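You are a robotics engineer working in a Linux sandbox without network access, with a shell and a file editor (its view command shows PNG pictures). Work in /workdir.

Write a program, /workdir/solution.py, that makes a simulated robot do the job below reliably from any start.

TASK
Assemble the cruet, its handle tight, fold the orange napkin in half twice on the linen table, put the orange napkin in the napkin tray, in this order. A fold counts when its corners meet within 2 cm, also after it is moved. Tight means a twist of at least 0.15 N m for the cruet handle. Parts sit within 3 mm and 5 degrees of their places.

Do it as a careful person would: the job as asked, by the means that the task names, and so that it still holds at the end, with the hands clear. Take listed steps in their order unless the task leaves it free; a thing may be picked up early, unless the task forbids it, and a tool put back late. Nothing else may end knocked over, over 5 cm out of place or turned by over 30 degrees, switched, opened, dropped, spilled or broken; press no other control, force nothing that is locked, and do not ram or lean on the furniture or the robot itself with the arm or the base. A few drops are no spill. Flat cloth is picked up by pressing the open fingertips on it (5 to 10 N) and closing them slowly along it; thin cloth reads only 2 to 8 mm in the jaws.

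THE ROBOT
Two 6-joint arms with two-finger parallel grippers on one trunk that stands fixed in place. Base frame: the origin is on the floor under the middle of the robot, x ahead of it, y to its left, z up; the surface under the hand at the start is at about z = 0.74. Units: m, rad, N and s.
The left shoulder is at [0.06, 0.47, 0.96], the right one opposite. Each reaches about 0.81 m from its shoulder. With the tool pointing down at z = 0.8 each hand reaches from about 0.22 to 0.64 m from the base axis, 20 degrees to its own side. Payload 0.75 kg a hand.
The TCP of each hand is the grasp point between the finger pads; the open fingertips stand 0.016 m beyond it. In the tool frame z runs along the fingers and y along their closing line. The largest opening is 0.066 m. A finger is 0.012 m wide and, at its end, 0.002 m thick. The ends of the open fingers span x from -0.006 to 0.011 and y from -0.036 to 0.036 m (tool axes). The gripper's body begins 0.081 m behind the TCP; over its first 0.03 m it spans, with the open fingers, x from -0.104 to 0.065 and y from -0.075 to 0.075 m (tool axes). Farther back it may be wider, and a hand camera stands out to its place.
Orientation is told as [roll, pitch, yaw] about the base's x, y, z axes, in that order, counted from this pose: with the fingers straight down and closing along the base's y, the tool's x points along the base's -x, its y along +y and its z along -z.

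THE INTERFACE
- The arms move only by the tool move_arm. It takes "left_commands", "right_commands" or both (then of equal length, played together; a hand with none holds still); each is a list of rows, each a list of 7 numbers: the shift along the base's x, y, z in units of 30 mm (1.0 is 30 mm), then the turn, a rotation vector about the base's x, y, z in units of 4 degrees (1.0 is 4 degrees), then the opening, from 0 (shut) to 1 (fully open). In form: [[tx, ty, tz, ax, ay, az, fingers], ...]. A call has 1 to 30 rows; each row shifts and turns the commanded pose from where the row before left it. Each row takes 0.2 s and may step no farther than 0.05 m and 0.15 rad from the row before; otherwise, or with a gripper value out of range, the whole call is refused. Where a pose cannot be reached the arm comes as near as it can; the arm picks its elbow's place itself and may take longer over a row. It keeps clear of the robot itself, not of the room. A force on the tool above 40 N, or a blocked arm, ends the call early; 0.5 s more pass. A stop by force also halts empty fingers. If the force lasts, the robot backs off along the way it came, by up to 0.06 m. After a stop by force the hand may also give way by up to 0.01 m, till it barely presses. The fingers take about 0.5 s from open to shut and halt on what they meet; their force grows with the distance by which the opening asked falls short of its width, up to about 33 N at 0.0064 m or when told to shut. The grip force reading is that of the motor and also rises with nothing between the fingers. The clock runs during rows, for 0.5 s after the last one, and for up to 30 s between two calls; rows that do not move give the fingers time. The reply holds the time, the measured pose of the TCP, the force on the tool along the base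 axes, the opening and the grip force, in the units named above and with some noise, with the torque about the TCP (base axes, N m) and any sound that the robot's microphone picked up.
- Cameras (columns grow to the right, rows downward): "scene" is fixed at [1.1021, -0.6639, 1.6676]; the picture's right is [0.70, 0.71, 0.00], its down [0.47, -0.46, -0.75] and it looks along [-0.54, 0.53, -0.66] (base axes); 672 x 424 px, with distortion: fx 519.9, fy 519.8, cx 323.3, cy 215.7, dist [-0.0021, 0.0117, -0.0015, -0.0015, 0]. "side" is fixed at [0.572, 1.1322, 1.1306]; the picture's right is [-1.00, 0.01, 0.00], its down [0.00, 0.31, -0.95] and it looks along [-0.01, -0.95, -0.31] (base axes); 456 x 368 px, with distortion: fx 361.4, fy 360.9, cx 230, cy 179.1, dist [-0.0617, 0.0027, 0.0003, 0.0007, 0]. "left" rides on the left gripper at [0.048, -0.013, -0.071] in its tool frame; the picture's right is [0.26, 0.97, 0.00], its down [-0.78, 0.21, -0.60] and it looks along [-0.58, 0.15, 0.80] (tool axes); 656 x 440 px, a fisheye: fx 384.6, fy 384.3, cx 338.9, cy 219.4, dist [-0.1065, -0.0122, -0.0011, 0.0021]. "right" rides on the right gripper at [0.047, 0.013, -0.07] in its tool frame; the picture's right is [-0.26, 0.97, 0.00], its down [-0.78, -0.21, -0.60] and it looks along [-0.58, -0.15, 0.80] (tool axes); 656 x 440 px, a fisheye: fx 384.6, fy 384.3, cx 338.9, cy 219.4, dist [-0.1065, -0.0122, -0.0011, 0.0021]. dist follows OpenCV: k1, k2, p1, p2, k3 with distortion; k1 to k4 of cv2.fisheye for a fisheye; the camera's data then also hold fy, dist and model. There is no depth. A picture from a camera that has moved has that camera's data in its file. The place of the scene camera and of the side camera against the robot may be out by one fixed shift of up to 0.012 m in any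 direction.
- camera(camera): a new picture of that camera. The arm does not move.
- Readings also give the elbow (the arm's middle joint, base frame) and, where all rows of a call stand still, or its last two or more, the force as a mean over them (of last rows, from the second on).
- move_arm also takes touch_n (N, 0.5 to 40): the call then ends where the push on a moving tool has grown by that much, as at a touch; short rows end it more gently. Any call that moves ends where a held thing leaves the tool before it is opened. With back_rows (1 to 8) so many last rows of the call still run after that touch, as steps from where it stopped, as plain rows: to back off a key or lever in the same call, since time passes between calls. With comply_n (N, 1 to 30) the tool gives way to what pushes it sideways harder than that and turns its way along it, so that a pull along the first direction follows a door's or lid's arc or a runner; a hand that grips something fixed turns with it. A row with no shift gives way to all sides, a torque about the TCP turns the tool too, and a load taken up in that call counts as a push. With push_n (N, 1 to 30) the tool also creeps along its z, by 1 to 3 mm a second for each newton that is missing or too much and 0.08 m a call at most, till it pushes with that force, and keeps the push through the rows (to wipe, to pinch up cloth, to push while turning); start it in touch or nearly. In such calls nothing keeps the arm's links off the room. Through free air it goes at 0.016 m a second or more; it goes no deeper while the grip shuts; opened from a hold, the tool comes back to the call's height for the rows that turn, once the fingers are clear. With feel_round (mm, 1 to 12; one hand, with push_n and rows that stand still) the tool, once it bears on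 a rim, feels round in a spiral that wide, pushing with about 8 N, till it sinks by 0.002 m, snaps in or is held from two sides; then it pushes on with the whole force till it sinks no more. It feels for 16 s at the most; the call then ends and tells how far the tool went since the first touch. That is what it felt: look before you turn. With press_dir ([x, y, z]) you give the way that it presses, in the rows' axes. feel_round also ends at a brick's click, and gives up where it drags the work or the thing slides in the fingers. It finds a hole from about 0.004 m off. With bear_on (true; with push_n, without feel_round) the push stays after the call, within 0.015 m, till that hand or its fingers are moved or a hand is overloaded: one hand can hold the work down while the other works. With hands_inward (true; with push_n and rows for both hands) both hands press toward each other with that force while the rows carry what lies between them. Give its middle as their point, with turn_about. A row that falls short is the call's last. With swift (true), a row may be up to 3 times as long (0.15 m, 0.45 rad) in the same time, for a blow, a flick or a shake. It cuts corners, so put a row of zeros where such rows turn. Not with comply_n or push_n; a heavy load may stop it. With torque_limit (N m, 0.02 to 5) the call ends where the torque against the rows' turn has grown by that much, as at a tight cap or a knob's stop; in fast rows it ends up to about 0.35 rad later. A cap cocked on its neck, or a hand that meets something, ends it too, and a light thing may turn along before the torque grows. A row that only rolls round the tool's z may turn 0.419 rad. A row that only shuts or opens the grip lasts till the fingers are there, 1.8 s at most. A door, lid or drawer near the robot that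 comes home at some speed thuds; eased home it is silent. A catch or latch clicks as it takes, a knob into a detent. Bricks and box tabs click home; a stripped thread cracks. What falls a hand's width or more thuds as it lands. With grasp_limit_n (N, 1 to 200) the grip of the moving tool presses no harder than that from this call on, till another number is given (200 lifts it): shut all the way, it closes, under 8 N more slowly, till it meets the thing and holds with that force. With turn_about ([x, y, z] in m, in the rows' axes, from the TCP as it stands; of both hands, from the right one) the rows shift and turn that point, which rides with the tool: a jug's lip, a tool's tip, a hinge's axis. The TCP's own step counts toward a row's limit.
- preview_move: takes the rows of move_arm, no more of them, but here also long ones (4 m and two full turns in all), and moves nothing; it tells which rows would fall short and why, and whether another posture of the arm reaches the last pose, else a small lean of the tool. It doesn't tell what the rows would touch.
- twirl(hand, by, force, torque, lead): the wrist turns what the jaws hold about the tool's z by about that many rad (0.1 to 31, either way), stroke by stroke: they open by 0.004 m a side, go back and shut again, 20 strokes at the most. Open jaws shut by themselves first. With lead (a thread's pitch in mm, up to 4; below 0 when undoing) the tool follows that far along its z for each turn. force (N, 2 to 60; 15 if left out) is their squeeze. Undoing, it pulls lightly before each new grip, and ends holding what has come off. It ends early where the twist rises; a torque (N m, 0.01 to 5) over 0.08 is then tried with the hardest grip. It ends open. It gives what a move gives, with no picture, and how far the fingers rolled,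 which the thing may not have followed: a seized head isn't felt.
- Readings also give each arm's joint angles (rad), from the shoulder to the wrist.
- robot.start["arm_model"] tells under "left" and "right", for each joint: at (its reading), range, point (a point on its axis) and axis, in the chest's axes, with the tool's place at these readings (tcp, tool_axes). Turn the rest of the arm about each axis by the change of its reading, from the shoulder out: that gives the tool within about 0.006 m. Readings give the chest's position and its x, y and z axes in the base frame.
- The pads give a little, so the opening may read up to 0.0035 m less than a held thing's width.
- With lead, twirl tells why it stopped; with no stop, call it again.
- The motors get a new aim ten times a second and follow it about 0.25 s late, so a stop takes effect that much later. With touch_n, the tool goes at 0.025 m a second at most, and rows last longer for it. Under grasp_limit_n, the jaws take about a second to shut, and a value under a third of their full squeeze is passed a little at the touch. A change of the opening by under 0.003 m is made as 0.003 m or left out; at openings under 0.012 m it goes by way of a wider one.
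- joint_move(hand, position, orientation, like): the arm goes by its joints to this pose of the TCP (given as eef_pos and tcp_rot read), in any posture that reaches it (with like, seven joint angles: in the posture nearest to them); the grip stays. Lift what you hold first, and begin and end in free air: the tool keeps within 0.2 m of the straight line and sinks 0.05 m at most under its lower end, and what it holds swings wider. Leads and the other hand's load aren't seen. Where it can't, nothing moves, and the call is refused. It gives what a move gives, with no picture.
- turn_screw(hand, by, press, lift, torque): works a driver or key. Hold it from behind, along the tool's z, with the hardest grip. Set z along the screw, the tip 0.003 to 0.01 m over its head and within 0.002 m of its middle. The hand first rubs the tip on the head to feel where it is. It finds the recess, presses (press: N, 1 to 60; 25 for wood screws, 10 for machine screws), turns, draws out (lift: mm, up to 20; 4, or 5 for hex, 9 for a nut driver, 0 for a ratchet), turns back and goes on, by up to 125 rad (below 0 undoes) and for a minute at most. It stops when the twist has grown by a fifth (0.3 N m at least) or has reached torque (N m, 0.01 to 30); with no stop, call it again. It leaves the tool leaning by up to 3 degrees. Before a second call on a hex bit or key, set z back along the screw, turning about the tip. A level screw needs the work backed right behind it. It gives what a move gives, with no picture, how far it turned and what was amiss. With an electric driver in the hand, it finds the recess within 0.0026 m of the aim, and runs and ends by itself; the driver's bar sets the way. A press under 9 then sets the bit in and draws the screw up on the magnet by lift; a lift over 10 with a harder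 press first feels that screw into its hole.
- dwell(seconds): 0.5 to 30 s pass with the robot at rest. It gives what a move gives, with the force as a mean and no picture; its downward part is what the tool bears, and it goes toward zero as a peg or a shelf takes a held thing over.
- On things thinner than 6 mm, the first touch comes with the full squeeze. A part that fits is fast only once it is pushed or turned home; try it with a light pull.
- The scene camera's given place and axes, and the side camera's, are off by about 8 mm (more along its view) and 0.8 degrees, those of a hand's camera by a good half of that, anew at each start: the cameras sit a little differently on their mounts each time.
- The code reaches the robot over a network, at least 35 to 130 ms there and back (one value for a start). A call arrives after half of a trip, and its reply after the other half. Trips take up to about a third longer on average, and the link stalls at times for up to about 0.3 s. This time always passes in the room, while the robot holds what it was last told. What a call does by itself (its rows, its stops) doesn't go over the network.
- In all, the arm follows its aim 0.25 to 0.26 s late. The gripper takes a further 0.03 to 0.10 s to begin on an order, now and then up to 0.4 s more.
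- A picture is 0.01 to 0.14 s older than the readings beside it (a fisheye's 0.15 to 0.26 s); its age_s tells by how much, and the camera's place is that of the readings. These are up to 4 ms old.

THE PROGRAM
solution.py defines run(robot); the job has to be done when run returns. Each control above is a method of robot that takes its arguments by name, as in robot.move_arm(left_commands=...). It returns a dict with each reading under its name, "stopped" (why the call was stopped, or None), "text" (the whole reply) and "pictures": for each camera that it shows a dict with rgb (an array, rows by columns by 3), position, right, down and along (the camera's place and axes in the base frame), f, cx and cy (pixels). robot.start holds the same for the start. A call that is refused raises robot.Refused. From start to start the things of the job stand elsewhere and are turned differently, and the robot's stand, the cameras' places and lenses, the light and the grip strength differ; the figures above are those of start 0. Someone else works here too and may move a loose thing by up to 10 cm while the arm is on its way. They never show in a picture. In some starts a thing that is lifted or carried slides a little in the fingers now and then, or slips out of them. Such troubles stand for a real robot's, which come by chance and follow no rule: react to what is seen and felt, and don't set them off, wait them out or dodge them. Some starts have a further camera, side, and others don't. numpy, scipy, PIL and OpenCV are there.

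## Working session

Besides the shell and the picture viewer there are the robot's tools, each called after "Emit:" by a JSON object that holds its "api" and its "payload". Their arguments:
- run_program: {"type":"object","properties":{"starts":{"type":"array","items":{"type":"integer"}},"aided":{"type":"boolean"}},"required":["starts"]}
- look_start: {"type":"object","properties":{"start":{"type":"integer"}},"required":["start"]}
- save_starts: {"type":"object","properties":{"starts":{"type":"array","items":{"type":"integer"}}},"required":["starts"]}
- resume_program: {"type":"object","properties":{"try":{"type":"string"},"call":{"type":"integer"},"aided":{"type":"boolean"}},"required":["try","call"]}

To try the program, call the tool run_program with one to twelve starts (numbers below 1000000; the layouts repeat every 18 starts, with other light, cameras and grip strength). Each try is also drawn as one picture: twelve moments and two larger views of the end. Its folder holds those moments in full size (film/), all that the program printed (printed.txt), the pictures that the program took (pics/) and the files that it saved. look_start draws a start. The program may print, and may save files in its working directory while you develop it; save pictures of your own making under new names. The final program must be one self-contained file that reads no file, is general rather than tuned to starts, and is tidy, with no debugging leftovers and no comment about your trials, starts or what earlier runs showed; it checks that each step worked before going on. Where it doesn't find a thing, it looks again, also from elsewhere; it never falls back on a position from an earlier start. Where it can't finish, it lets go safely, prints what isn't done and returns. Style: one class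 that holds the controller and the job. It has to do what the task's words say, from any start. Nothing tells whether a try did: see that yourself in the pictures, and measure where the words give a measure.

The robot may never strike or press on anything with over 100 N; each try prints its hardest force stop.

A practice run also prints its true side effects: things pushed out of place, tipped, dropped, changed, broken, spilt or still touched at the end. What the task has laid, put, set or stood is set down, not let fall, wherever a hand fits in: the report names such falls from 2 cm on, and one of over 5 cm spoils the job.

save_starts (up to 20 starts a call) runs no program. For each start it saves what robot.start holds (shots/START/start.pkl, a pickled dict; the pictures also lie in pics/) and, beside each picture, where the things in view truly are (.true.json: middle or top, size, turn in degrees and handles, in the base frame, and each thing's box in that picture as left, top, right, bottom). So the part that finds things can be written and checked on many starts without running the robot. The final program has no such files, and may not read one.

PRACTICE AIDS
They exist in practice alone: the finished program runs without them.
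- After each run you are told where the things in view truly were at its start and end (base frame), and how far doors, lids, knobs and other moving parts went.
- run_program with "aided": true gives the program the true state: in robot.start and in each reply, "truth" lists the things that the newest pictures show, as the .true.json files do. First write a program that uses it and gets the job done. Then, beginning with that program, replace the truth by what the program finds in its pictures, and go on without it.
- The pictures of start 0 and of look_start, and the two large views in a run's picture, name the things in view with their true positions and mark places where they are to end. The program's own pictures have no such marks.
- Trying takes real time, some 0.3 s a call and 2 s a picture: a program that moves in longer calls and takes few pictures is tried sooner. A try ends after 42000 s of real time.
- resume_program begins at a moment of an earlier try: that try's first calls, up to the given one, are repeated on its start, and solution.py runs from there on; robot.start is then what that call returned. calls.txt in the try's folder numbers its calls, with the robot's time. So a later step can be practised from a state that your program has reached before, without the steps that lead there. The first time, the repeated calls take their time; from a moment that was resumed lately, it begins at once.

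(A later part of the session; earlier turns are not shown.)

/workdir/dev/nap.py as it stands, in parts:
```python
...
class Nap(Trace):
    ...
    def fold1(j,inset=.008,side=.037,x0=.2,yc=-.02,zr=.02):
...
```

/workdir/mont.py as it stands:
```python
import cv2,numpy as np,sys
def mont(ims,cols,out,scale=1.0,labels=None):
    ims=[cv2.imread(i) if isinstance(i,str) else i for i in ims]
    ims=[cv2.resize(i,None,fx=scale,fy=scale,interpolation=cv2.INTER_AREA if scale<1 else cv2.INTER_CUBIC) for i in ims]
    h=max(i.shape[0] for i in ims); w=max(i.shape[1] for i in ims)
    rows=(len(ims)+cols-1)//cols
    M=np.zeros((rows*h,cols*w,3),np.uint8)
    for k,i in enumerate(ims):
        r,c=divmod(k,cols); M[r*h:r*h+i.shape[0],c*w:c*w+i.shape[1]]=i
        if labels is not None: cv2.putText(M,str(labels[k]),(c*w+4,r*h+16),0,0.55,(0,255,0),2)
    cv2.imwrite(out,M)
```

```bash
cd /workdir
sed -n '/SAVED fold1/,$p' runs/207_start63/out.txt | grep -v "found\|unmoved" | cut -c1-150; grep "## fold1" runs/207_start63/out.txt; echo; sed -n '/SAVED fold1/,/SAVED pair/p' runs/207_start62/out.txt | grep -v "found\|unmoved" | cut -c1-150; cat tmp/zc.py
```

```text
SAVED fold1 call 502
Stopped because the napkin is not seen to lie folded in half. Not done: the napkin's first fold, its second fold, putting it in the napkin tray.
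[520] FAIL set_down the napkin is not seen to lie folded in half
[502] ## fold1 0-3[7,2] 1-2[0,6] z [1,2,1,1] gap 8 top 13

SAVED fold1 call 364
[402] fit 1.10 moved [3,2] 75 true
[411] shut w[63,396] l 
[416] fit 1.14 moved [-8,-10] 0 true 0[4,-1] 3[3,-1]
[421] margin 17 moved 9 tip [22,26,8] 0[16,4,28] 3[18,2,27]
[423] shut w[59,22] r 0[-7,0,-28] 3[-3,0,-27]
SAVED pair call 424
import sys,glob,cv2; sys.path[:0]=['/workdir','/workdir/dev']
import numpy as np
from mont import mont; from rec import *
# usage: zc.py cols size run:call,call ... -> crops round the orange patch
ims=[]; L=[]; Z=int(sys.argv[2])
for a in sys.argv[3:]:
    r,cs=a.split(':'); d=glob.glob('/workdir/runs/'+r+'*')[0]; A=shots(d); S={s['n']:s for s in A}
    for c in cs.split(','):
        s=S[int(c)] if c[0].isdigit() else [x for x in A if x['cam'][0]==c[0]][-int(c[1:] or 1)]
        im=s['pic']['rgb']; h=cv2.cvtColor(cv2.GaussianBlur(im,(0,0),1.5),cv2.COLOR_RGB2HSV); m=((h[...,0]<12)&(h[...,0]>1)&(h[...,1]>125)&(h[...,2]>110)).astype(np.uint8)
        n,l,st,_=cv2.connectedComponentsWithStats(cv2.morphologyEx(m,cv2.MORPH_OPEN,np.ones((5,5))))
        x,y,w,hh=st[1+st[1:,4].argmax(),:4] if n>1 else (0,0,im.shape[1],im.shape[0]); R=int(max(w,hh)*.62)+8
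        ims.append(cv2.resize(cv2.getRectSubPix(im[...,::-1].copy(),(2*R,2*R),(float(x+w/2),float(y+hh/2))),(Z,Z),interpolation=cv2.INTER_CUBIC)); L.append(f"{r} {s['n']} {s['cam'][0]}")
mont(ims,int(sys.argv[1]),'/workdir/tmp/m.png',1.,L)
```

```bash
cd /workdir && ls && cat src/60_napkin_see.py src/70_napkin.py
```

```text
__pycache__
build.sh
dev
job.py
mont.py
pics
rep.sh
runs
shots
solution.py
src
start0
tmp
    # ---- Seeing the napkin and its tray ----

    def stand_back(self, ahead=0.3, aside=0.24):
        self.move({hand: self.tips_at(hand, np.array([ahead, aside * SIDE[hand], TABLE_Z + 0.23]),
                                      pointing_down(-0.9 * SIDE[hand])) for hand in HANDS}, step=0.04)
        for hand in HANDS:
            self.reset_aim(hand)

    def overviews(self):
        """Pictures of the table from all cameras, with the hands somewhere else each time."""
        for spot in ((0.3, 0.24), (0.26, 0.4), (0.4, 0.45)):
            self.stand_back(*spot)
            yield [self.look(camera) for camera in ("scene", *HANDS)]

    def find_napkin(self, shape):
        """The outline of the napkin, which has to lie flat in that shape."""
        for views in self.overviews():
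            self.napkin = cloth_outline(views, shape.yaw)
            if self.napkin and np.abs(self.napkin.size - shape.size - 0.008).max() < 0.036:
                return self.napkin
        raise Unfinished(f"the napkin is not seen to lie {shape.name}")

    def check_unmoved(self, hands):
        """Before the fingers come down on the napkin, see that it still lies where it was found."""
        points = self.napkin.points[None, ::5]
        votes = sum(cloth_votes(view, points) / norm(points - view.place) for view in map(self.look, ("scene", *hands)))
        if np.mean(votes < 0) * self.napkin.size.min() > 0.035:
            raise Missed("the napkin has been moved")

    def check_lifted(self, hand, start, end):
        """See that no layer has stayed on the table along a line from which the napkin was raised."""
        if np.mean(cloth_votes(self.look(hand), np.linspace(start, end, 20)[None]) > 0) > 0.4:
            raise Missed("a layer of the napkin has stayed on the table")

    def find_tray(self):
        """The middle of the napkin tray's rim and the way across it that leads to the left."""
        for spot, yaw in (((0.45, 0.3), 0.0), ((0.45, 0.3), -1.57), ((0.45, 0.45), 0.0), ((0.6, 0.3), 0.0)):
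            self.move({"left": viewpoint(at_height(spot, TABLE_Z), 0.25, yaw, 0.13)}, step=0.04)
            tray = square_rim([self.look("scene"), self.look("left")], at_height(spot, RIM_Z))
            if tray:
                return tray
        raise Unfinished("the napkin tray is not to be seen")


    # ---- Taking hold of cloth ----

    def press(self, hand, pose):
        """Go down from a pose until the fingertips press with about 7 N; returns the place that they are kept from."""
        self.settle(hand, pose, TIPS, 0.0015)
        level, depth = self.tips(hand)[2], 0.012
        for _ in range(4):
            self.lower(hand, depth, step=0.004)
            level -= depth
            depth = 0.0045 - (self.tips(hand)[2] - level)
            if depth < 0.0008:
                break
        return at_height(self.tips(hand), level)

    def outward(self, hand, place):
        return bearing(heading(place - self.arms[hand].true.points[0]))

    def shut(self, hand, poses, openings):
        """Shut the fingers slowly on the napkin while the hand goes through poses."""
        self.taken[hand] = poses[-1]
        if self.follow({hand: poses}, rest=5, openings=openings):
            self.set_opening([hand], 0, rows=6)
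            self.reset_aim(hand)

    def pinch(self, hand, poses, openings, give=0.0):
        """Press the fingertips down from the first pose and shut them slowly, along the others."""
        (place, tool), self.arms[hand].opening = poses[0], openings[0]
        self.move({hand: (place + 0.06 * UP, tool)})
        self.check_unmoved([hand])
        self.move({hand: (place + 0.005 * UP, tool)}, step=0.02)
        shift = self.press(hand, poses[0]) - place - tool @ TIPS + give - 0.003 * self.outward(hand, place)
        self.shut(hand, [(place + shift, tool) for place, tool in poses], openings)
        self.check_hold([hand])

    def nip(self, hand, spot, yaw):
        """Pinch up a pleat that runs along yaw."""
        self.pinch(hand, [self.tips_at(hand, spot + 0.009 * UP, pointing_down(yaw))] * 7, np.linspace(0.044, 0, 7))

    def scoop(self, hand, spot, yaw, tilts):
        """Take up an edge on the left of yaw: one finger rests on a spot while the other sweeps the edge up to it."""
        openings = np.linspace(0.064, 0, 9)
        poses = [self.tips_at(hand, off(Record(origin=spot, yaw=yaw), 0, opening / 2, 0.01),
                              turn(-tilt * bearing(yaw)) @ pointing_down(yaw))
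                 for opening, tilt in zip(openings, np.linspace(*tilts, 9))]
        self.pinch(hand, poses, openings, 0.003 * bearing(yaw - np.pi / 2))

    def spade_pose(self, hand, corner, style, ahead, aside, height=0.006, progress=1.0, swivel=0.0):
        """The pose with one finger slanting above the other, the lower one's tip ahead and inboard of a corner."""
        side, (slant, roll) = SIDE[hand], [np.interp(progress, (0, 1), angles) for angles in (style.slants, style.rolls)]
        tool = pitched(hand, corner.yaw - side * (slant + swivel), style.pitch - swivel / 8, 0.0, style.spin - side * roll)
        tips = off(corner, ahead, -side * aside, height) + (style.opening / 2 + 0.002) * upper_side(tool)
        return tips - tool @ TIPS, tool

    def slip_under(self, hand, corner, style, entry):
        """Slip the lower finger under a raised edge, so far from its corner, and slide it to where it is to grip."""
        self.arms[hand].opening = style.opening
        goals = [{hand: self.spade_pose(hand, corner, style, *point)} for point in (
            (-0.02, entry - 0.008, 0.035, 0), (-0.022, entry, style.height, 0), (0.018, entry, style.height, 0),
            (0.018, max(entry - 0.04, style.grip[1]), 0.006, 0.67), style.grip)]
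        self.move(*goals[:2])
        self.move(*goals[2:], step=0.01)

    def margin(self, hand, corner, style):
        """How far the cloth reaches outward from the lower finger; somewhat too far if its edge is out of sight."""
        (ahead, aside), outward = style.grip, np.arange(0, 0.045, 0.001)
        line = np.array([[off(corner, ahead + 0.01, SIDE[hand] * (out - aside), 0.007) for out in outward]])
        votes = cloth_votes(self.look(hand), line)[0]
        return outward[votes > 0].max(initial=0 if (votes < 0).any() else aside + 0.009)

    def grip_corner(self, hand, corner, style):
        """Shift along the edge that lies on the lower finger until its corner is where it should be, and grip."""
        for _ in range(5):
            excess = self.margin(hand, corner, style) - style.grip[1]
            shift = 0.0 if -0.0125 < excess < 0.0055 else excess
            if shift:
                corner.origin = off(corner, 0, SIDE[hand] * shift)
                self.move({hand: self.spade_pose(hand, corner, style, *style.grip)}, step=0.005)
            if shift <= 0:
                break
        self.grips[hand] = Record(margin=style.grip[1] + excess - shift, spin=style.spin)
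        self.shut_on_lower_finger(hand, corner, style)

    def shut_on_lower_finger(self, hand, corner, style):
        place, tool = self.spade_pose(hand, corner, style, *style.grip, swivel=style.swivel)
        if style.swivel:
            self.move({hand: (place, tool)}, step=0.01)
        openings = np.linspace(style.opening, 0, 7)
        self.shut(hand, [(place + (opening - style.opening) / 2 * upper_side(tool), tool) for opening in openings], openings)

    def hover(self, hand, corner, style, height):
        spot = off(corner, 0, SIDE[hand] * (height - 0.05), height)
        self.move({hand: self.holding(hand, spot, pitched(hand, corner.yaw, 0.15, style.lean, style.spin))}, step=0.035)

    def find_corner(self, hand, corner, style):
        """The place of a corner, seen from close above."""
        side, self.arms[hand].opening = SIDE[hand], OPENING
        self.hover(hand, corner, style, 0.06)
        seen = fit_edges([self.look(hand)], corner, [(0.06, 0), (0, 0), (0, -0.04 * side)][::side], 0.05, 0.5)
        if not seen:
            raise Missed("a corner of the napkin is not where it should be")
        return seen.origin

    def take_corner(self, hand, corner, style, raised_points):
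        """Grip a corner flat, by way of the point of its hem that the other hand raises for each try."""
        for closeness, raised in zip((1.0, 0.85), raised_points):
            place = self.find_corner(hand, corner, style)
            corner = Record(origin=place, yaw=heading(raised - place) + SIDE[hand] * np.pi / 2)
            self.check_hold(set(HANDS) - {hand})
            self.slip_under(hand, corner, style, norm((raised - place)[:2]) - closeness * style.gap)
            self.grip_corner(hand, corner, style)
            if self.holds_cloth(hand):
                return corner
            self.lift_off([hand])
        raise Missed("a corner of the napkin could not be gripped")

    def holding(self, hand, spot, tool, way=None):
        """The pose with the fingertips at a spot, leaning that way, or from the shoulder, as far as it takes to reach."""
        axis = np.cross(self.outward(hand, spot) if way is None else way, UP)
        poses = [(spot - leaning @ TIPS, leaning) for leaning in (turn(lean * axis) @ tool for lean in np.arange(0, 1.1, 0.03))]
        return next((pose for pose in poses if self.reaches(hand, pose)), poses[-1])

    def holds_cloth(self, hand):
        return 0.0008 < self.width(hand) < 0.014

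    def check_hold(self, hands):
        if not all(map(self.holds_cloth, hands)):
            raise Missed("the napkin is not in the fingers")

    def drop_flaps(self, poses, way, width):
        """Open the hands with the fingers on the cloth's side at rest, so that the held corners fall flat that way."""
        openings = np.linspace(0, width, 5)
        paths = {}
        for hand, (place, tool) in poses.items():
            aside = at_height(tool[:, 1] * np.sign(tool[:, 1] @ way), abs(tool[2, 1]))
            paths[hand] = [self.holding(hand, place + tool @ TIPS + opening / 2 * aside, tool) for opening in openings]
        self.follow(paths, rest=3, openings=openings)
        self.lift_off(poses, 0.004 * way)

    def lift_off(self, hands, shift=0.0):
        self.move(*[{hand: self.holding(hand, self.tips(hand) + shift + rise * UP, self.pose(hand)[1]) for hand in hands}
                    for rise in (0.005, 0.08)], step=0.015)

    def let_go(self, hands):
        self.set_opening(hands, 0.06)
        self.lift_off(hands)

    def set_down(self):
        """Take what the hands hold of the napkin back to where they took it, let it go and draw the hands out."""
        poses = {hand: (place + 0.025 * UP, tool) for hand, (place, tool) in self.taken.items()
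                 if self.arms[hand].opening == 0 and self.holds_cloth(hand)}
        for hand in set(HANDS) - set(poses):
            self.draw_out(hand)
        if poses:
            self.move(poses, step=0.015)
            self.set_opening(poses, 0.055)
        for hand in poses:
            self.draw_out(hand)

    def draw_out(self, hand):
        self.lift_off([hand], -0.045 * at_height(self.pose(hand)[1][:, 2], 0))

    # ---- Folding the napkin ----

    def slide_napkin(self, hem):
        """Draw the open napkin by its leading half until its near hem lies where both hands can slip under it."""
        def at(hand, frame, height):
            spot = off(frame, 0.255 if shift[0] > -0.015 else 0.06, 0.135 * SIDE[hand], height)
            return self.tips_at(hand, spot, pointing_down(heading(self.outward(hand, spot))))

        shift, spin = OPEN_HEM.origin - hem.origin, OPEN_HEM.yaw - hem.yaw
        self.set_opening(HANDS, 0.015, rows=1)
        self.move({hand: at(hand, hem, 0.07) for hand in HANDS})
        self.check_unmoved(HANDS)
        self.move({hand: at(hand, hem, 0.02) for hand in HANDS})
        frames = [Record(origin=hem.origin + t * shift, yaw=hem.yaw + t * spin) for t in np.linspace(0, 1, 20)]
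        levels = {hand: self.press(hand, at(hand, hem, 0.01))[2] - TABLE_Z for hand in HANDS}
        self.follow({hand: [at(hand, frame, levels[hand]) for frame in frames] for hand in HANDS}, push_n=4)
        self.lift_off(HANDS)

    def take_hem(self, hem):
        """Take the near hem by its corners: each hand in turn raises it for the other."""
        self.nip("left", off(hem, 0.012), hem.yaw)
        tool = turn(-0.65 * bearing(hem.yaw)) @ pointing_down(hem.yaw - 0.25)
        self.move({"left": self.holding("left", off(hem, 0.02, 0, 0.06), tool)}, step=0.015)
        corner = Record(origin=off(hem, -0.015, -0.135), yaw=hem.yaw - 0.1)
        self.take_corner("right", corner, UNDER_PLEAT, repeat(off(hem, 0.008)))
        self.let_go(["left"])
        corner = Record(origin=off(hem, -0.035, 0.12), yaw=hem.yaw + 0.14)
        self.hover("left", corner, UNDER_CORNER, 0.1)
        self.take_corner("left", corner, UNDER_CORNER, self.raise_corner(hem))

    def raise_corner(self, hem):
        """Hold the right corner up so that the hem hangs taut from it, farther out each time."""
        for aside in (0.147, 0.175):
            spot = off(hem, 0.04, self.grips["right"].margin - aside, 0.16)
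            self.move({"right": self.holding("right", spot, pitched("right", 0.3, -0.1, 0.3))})
            yield spot - 0.022 * bearing(hem.yaw)

    def off_centre(self):
        """How far left of the held hem's middle the middle between the hands is."""
        return (self.grips["right"].margin - self.grips["left"].margin) / 2

    def hem_poses(self, hem, ahead, height, pitch=0.0, lean=0.28):
        """Poses that hold the hem by its corners, ahead of the line on which it is to lie."""
        return {hand: self.holding(hand, off(hem, ahead, self.off_centre() + SIDE[hand] * self.span / 2, height),
                                   pitched(hand, hem.yaw, pitch, lean, grip.spin), bearing(hem.yaw) if pitch < 0 else None)
                for hand, grip in self.grips.items()}

    def lower_hem(self, hem, by_corners=True):
        """The hem that lies on the table under the hands, found by its corners or else by its line alone."""
        views = [self.look(camera) for camera in ("scene", *HANDS)]
        if by_corners:
            return fit_edges(views, hem, [(0.04, HALF), (0, HALF), (0, -HALF), (0.04, -HALF)], 0.03, 0.12) or hem
        line = fit_edges(views, hem, [(0, HALF - 0.02), (0, 0.02 - HALF)], 0.03, 0.08) or hem
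        return Record(origin=off(hem, (line.origin - hem.origin) @ bearing(line.yaw)), yaw=line.yaw)

    def stretch(self, hem, length, *point):
        """Part the hands until the edge between them holds them back."""
        for self.span in length - sum(grip.margin for grip in self.grips.values()) + np.arange(-0.012, 0.05, 0.007):
            self.move(self.hem_poses(hem, *point), step=0.018, rest=2)
            lag = self.span - norm(self.tips("left") - self.tips("right"))
            if lag > 0.005:
                break
        self.span -= lag - 0.002
        self.check_hold(HANDS)

    def hang(self):
        """Lift the napkin over the place where it is to lie."""
        self.stretch(OPEN_HEM, 2 * HALF, 0.05, 0.13)
        self.move(self.hem_poses(OPEN_HEM, 0.09, 0.35), self.hem_poses(FOLDED_HEM, -0.02, 0.35), step=0.02, rest=10)

    def lay_leg(self, hem, leg):
        """Lead the held hem along a leg that is aimed at the lower hem; returns the last poses."""
        aim = Record(origin=off(hem, *HEM_AIM), yaw=hem.yaw)
        path = [self.hem_poses(aim, *point) for point in leg]
        self.move(*path, step=0.012)
        self.check_hold(HANDS)
        return path[-1]

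    def lay_folded(self):
        """Lay the lower half of the hanging napkin down and bring the upper half back, anew if that drags it along."""
        hem = Record(origin=off(FOLDED_HEM, 0.003, -0.008), yaw=FOLDED_HEM.yaw + 0.015)
        self.lay_leg(hem, LAYING_OUT)
        hem = self.lower_hem(hem, by_corners=False)
        for leg in (LAYING_BACK, LAYING_ANEW, LAYING_ANEW):
            self.lay_leg(hem, leg)
            before = self.lower_hem(hem)
            poses = self.lay_leg(before, LAYING_DOWN)
            limit = Record(origin=off(before, -0.014), yaw=before.yaw)
            hem = self.lower_hem(limit)
            if all((off(hem, 0, left) - limit.origin) @ bearing(limit.yaw) > -0.001 for left in (-HALF, HALF)):
                break
        self.drop_flaps(poses, -bearing(before.yaw), 0.04)

    def take_pair(self, fold, pair):
        """The left hand scoops up the fold and raises the strip's end for the right to grip its two open corners."""
        fold.origin = self.find_corner("left", fold, UNDER_PAIR)
        self.scoop("left", off(fold, 0.017, -0.034), fold.yaw, next(self.bites))
        top, tool = off(fold, 0.023, -0.05, 0.058), turn(-0.8 * bearing(fold.yaw)) @ pointing_down(fold.yaw)
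        self.move({"left": self.holding("left", top, tool)}, step=0.015)
        self.check_lifted("left", off(fold, 0.012, -0.04), off(fold, 0.012, -0.075))
        pair.origin = self.take_corner("right", pair, UNDER_FOLD, repeat(top - 0.02 * bearing(fold.yaw))).origin

    def take_fold(self, fold, pair):
        """The left hand lets the fold go and grips its corner flat, by way of the hem that the right now raises."""
        tool = pitched("right", pair.yaw + UNDER_FOLD.slants[1] + UNDER_FOLD.swivel, 0.7, 0.0, -0.1)
        poses = {"left": self.holding("left", off(fold, 0.015, -0.055, 0.04), self.pose("left")[1])}
        self.move({"right": self.holding("right", off(pair, *UNDER_FOLD.grip, 0.02), tool), **poses}, step=0.01)
        self.drop_flaps(poses, bearing(fold.yaw + np.pi / 2), 0.05)
        fold = Record(origin=off(fold, -0.015, -0.01), yaw=fold.yaw)
        self.hover("left", fold, UNDER_PAIR, 0.08)
        self.move({"right": self.holding("right", off(pair, 0.024, 0.046, 0.06), tool)}, step=0.01)
        self.check_lifted("right", off(pair, 0.025, 0.015), off(pair, 0.025, 0.045))
        self.take_corner("left", fold, UNDER_PAIR, repeat(off(pair, 0.004, 0.046)))

    def far_end(self, end, radius):
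        """The strip's end that lies on the table, found by its two free corners."""
        half = STRIP / 2
        views, pair = [self.look(camera) for camera in ("scene", *HANDS)], Record(origin=off(end, 0, -half), yaw=end.yaw)
        pair = fit_edges(views, pair, [(-0.08, 0), (0, 0), (0, 0.16)], radius, 4 * radius) or pair
        return Record(origin=off(pair, END_AIM[0], END_AIM[1] - self.span / 2), yaw=pair.yaw + 0.01)

    def flip_end(self):
        """Draw the strip within reach by its near end and turn that end over onto the far one."""
        end = FAR_END
        self.stretch(end, STRIP, -0.17, 0.09, 0.2, 0.42)
        if self.span > STRIP - 0.022:
            raise Missed("the napkin's layers have parted")
        for leg, radius in zip(FLIPPING, (0.0, 0.07, 0.03)):
            self.check_hold(HANDS)
            end = self.far_end(end, radius) if radius else end
            self.move(*[self.hem_poses(end, *point, 0.42) for point in leg], step=0.012)
        self.drop_flaps(self.hem_poses(end, *FLIPPING[-1][-1], 0.42), bearing(end.yaw), 0.04)

    def near_hem(self):
        napkin = self.find_napkin(SPREAD)
        return Record(origin=napkin.corners[:2].mean(0), yaw=heading(napkin.corners[0] - napkin.corners[1]) - np.pi / 2)

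    def first_fold(self):
        hem = self.near_hem()
        for slack in (0.015, 0.03):
            if norm(hem.origin - OPEN_HEM.origin) > slack or abs(hem.yaw - OPEN_HEM.yaw) > 3.5 * slack:
                self.slide_napkin(hem)
                hem = self.near_hem()
        self.take_hem(hem)
        self.hang()
        self.lay_folded()
        self.find_napkin(HALVED)

    def second_fold(self):
        strip = self.find_napkin(HALVED)
        fold, pair = [Record(origin=corner, yaw=strip.yaw) for corner in strip.corners[:2]]
        self.take_pair(fold, pair)
        self.take_fold(fold, pair)
        self.flip_end()
        self.find_napkin(QUARTERED)

    # ---- Putting the napkin away ----

    def take_side(self, square):
        """Grip all layers flat at the middle of the first fold, which the right hand raises by the second."""
        spine = Record(origin=square.corners[0], yaw=square.yaw)
        side = Record(origin=off(spine, HALF), yaw=spine.yaw - np.pi / 2)
        self.scoop("right", off(spine, 0.045, -0.028), spine.yaw + np.pi / 2, (0.04, 0.08))
        self.move({"right": self.holding("right", off(spine, 0.04, -0.035, 0.055), pitched("right", spine.yaw, 0.55, 0.4))}, step=0.01)
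        self.move({"left": self.spade_pose("left", side, UNDER_SIDE, -0.08, 0.06, 0.12)}, step=0.035)
        self.slip_under("left", side, UNDER_SIDE, 0.105)
        self.move({"right": self.holding("right", off(spine, 0.04, -0.035, 0.02), pitched("right", spine.yaw, 0.55, 0.4))}, step=0.01)
        self.shut_on_lower_finger("left", side, UNDER_SIDE)
        self.check_hold(["left"])
        self.drop_flaps({"right": self.pose("right")}, -bearing(spine.yaw), 0.05)
        self.move({"right": self.holding("right", off(spine, 0, -0.25, 0.22), pointing_down(0.9))}, step=0.04)
        return side

    def lay_in_tray(self, side, tray):
        """Draw the folded napkin over the tray's rim and lay it down on the floor of the tray."""
        def at(spot, yaw, pitch):
            return {"left": self.holding("left", spot, pitched("left", yaw, pitch, 0.0, UNDER_SIDE.spin))}

        path = [at(off(tray, ahead, 0, height), tray.yaw - np.pi, pitch) for ahead, height, pitch in CARRYING]
        self.move(at(self.tips("left") + 0.03 * UP, side.yaw, 0.7), *path, step=0.012)
        self.drop_flaps(path[-1], bearing(tray.yaw), 0.03)

    def put_away(self):
        tray = self.find_tray()
        side = self.take_side(self.find_napkin(QUARTERED))
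        again = square_rim([self.look("scene")], tray.origin)
        if again and again.merit > SURE and norm(again.origin - tray.origin) > 0.025:
            tray = again
        self.lay_in_tray(side, tray)
        inside = (self.find_napkin(QUARTERED).points - tray.origin) @ turn(UP * tray.yaw)[:, :2]
        if np.mean(np.abs(inside).max(1) < RIM / 2) < 0.95:
            raise Unfinished("the napkin is not within the tray's rim")
```

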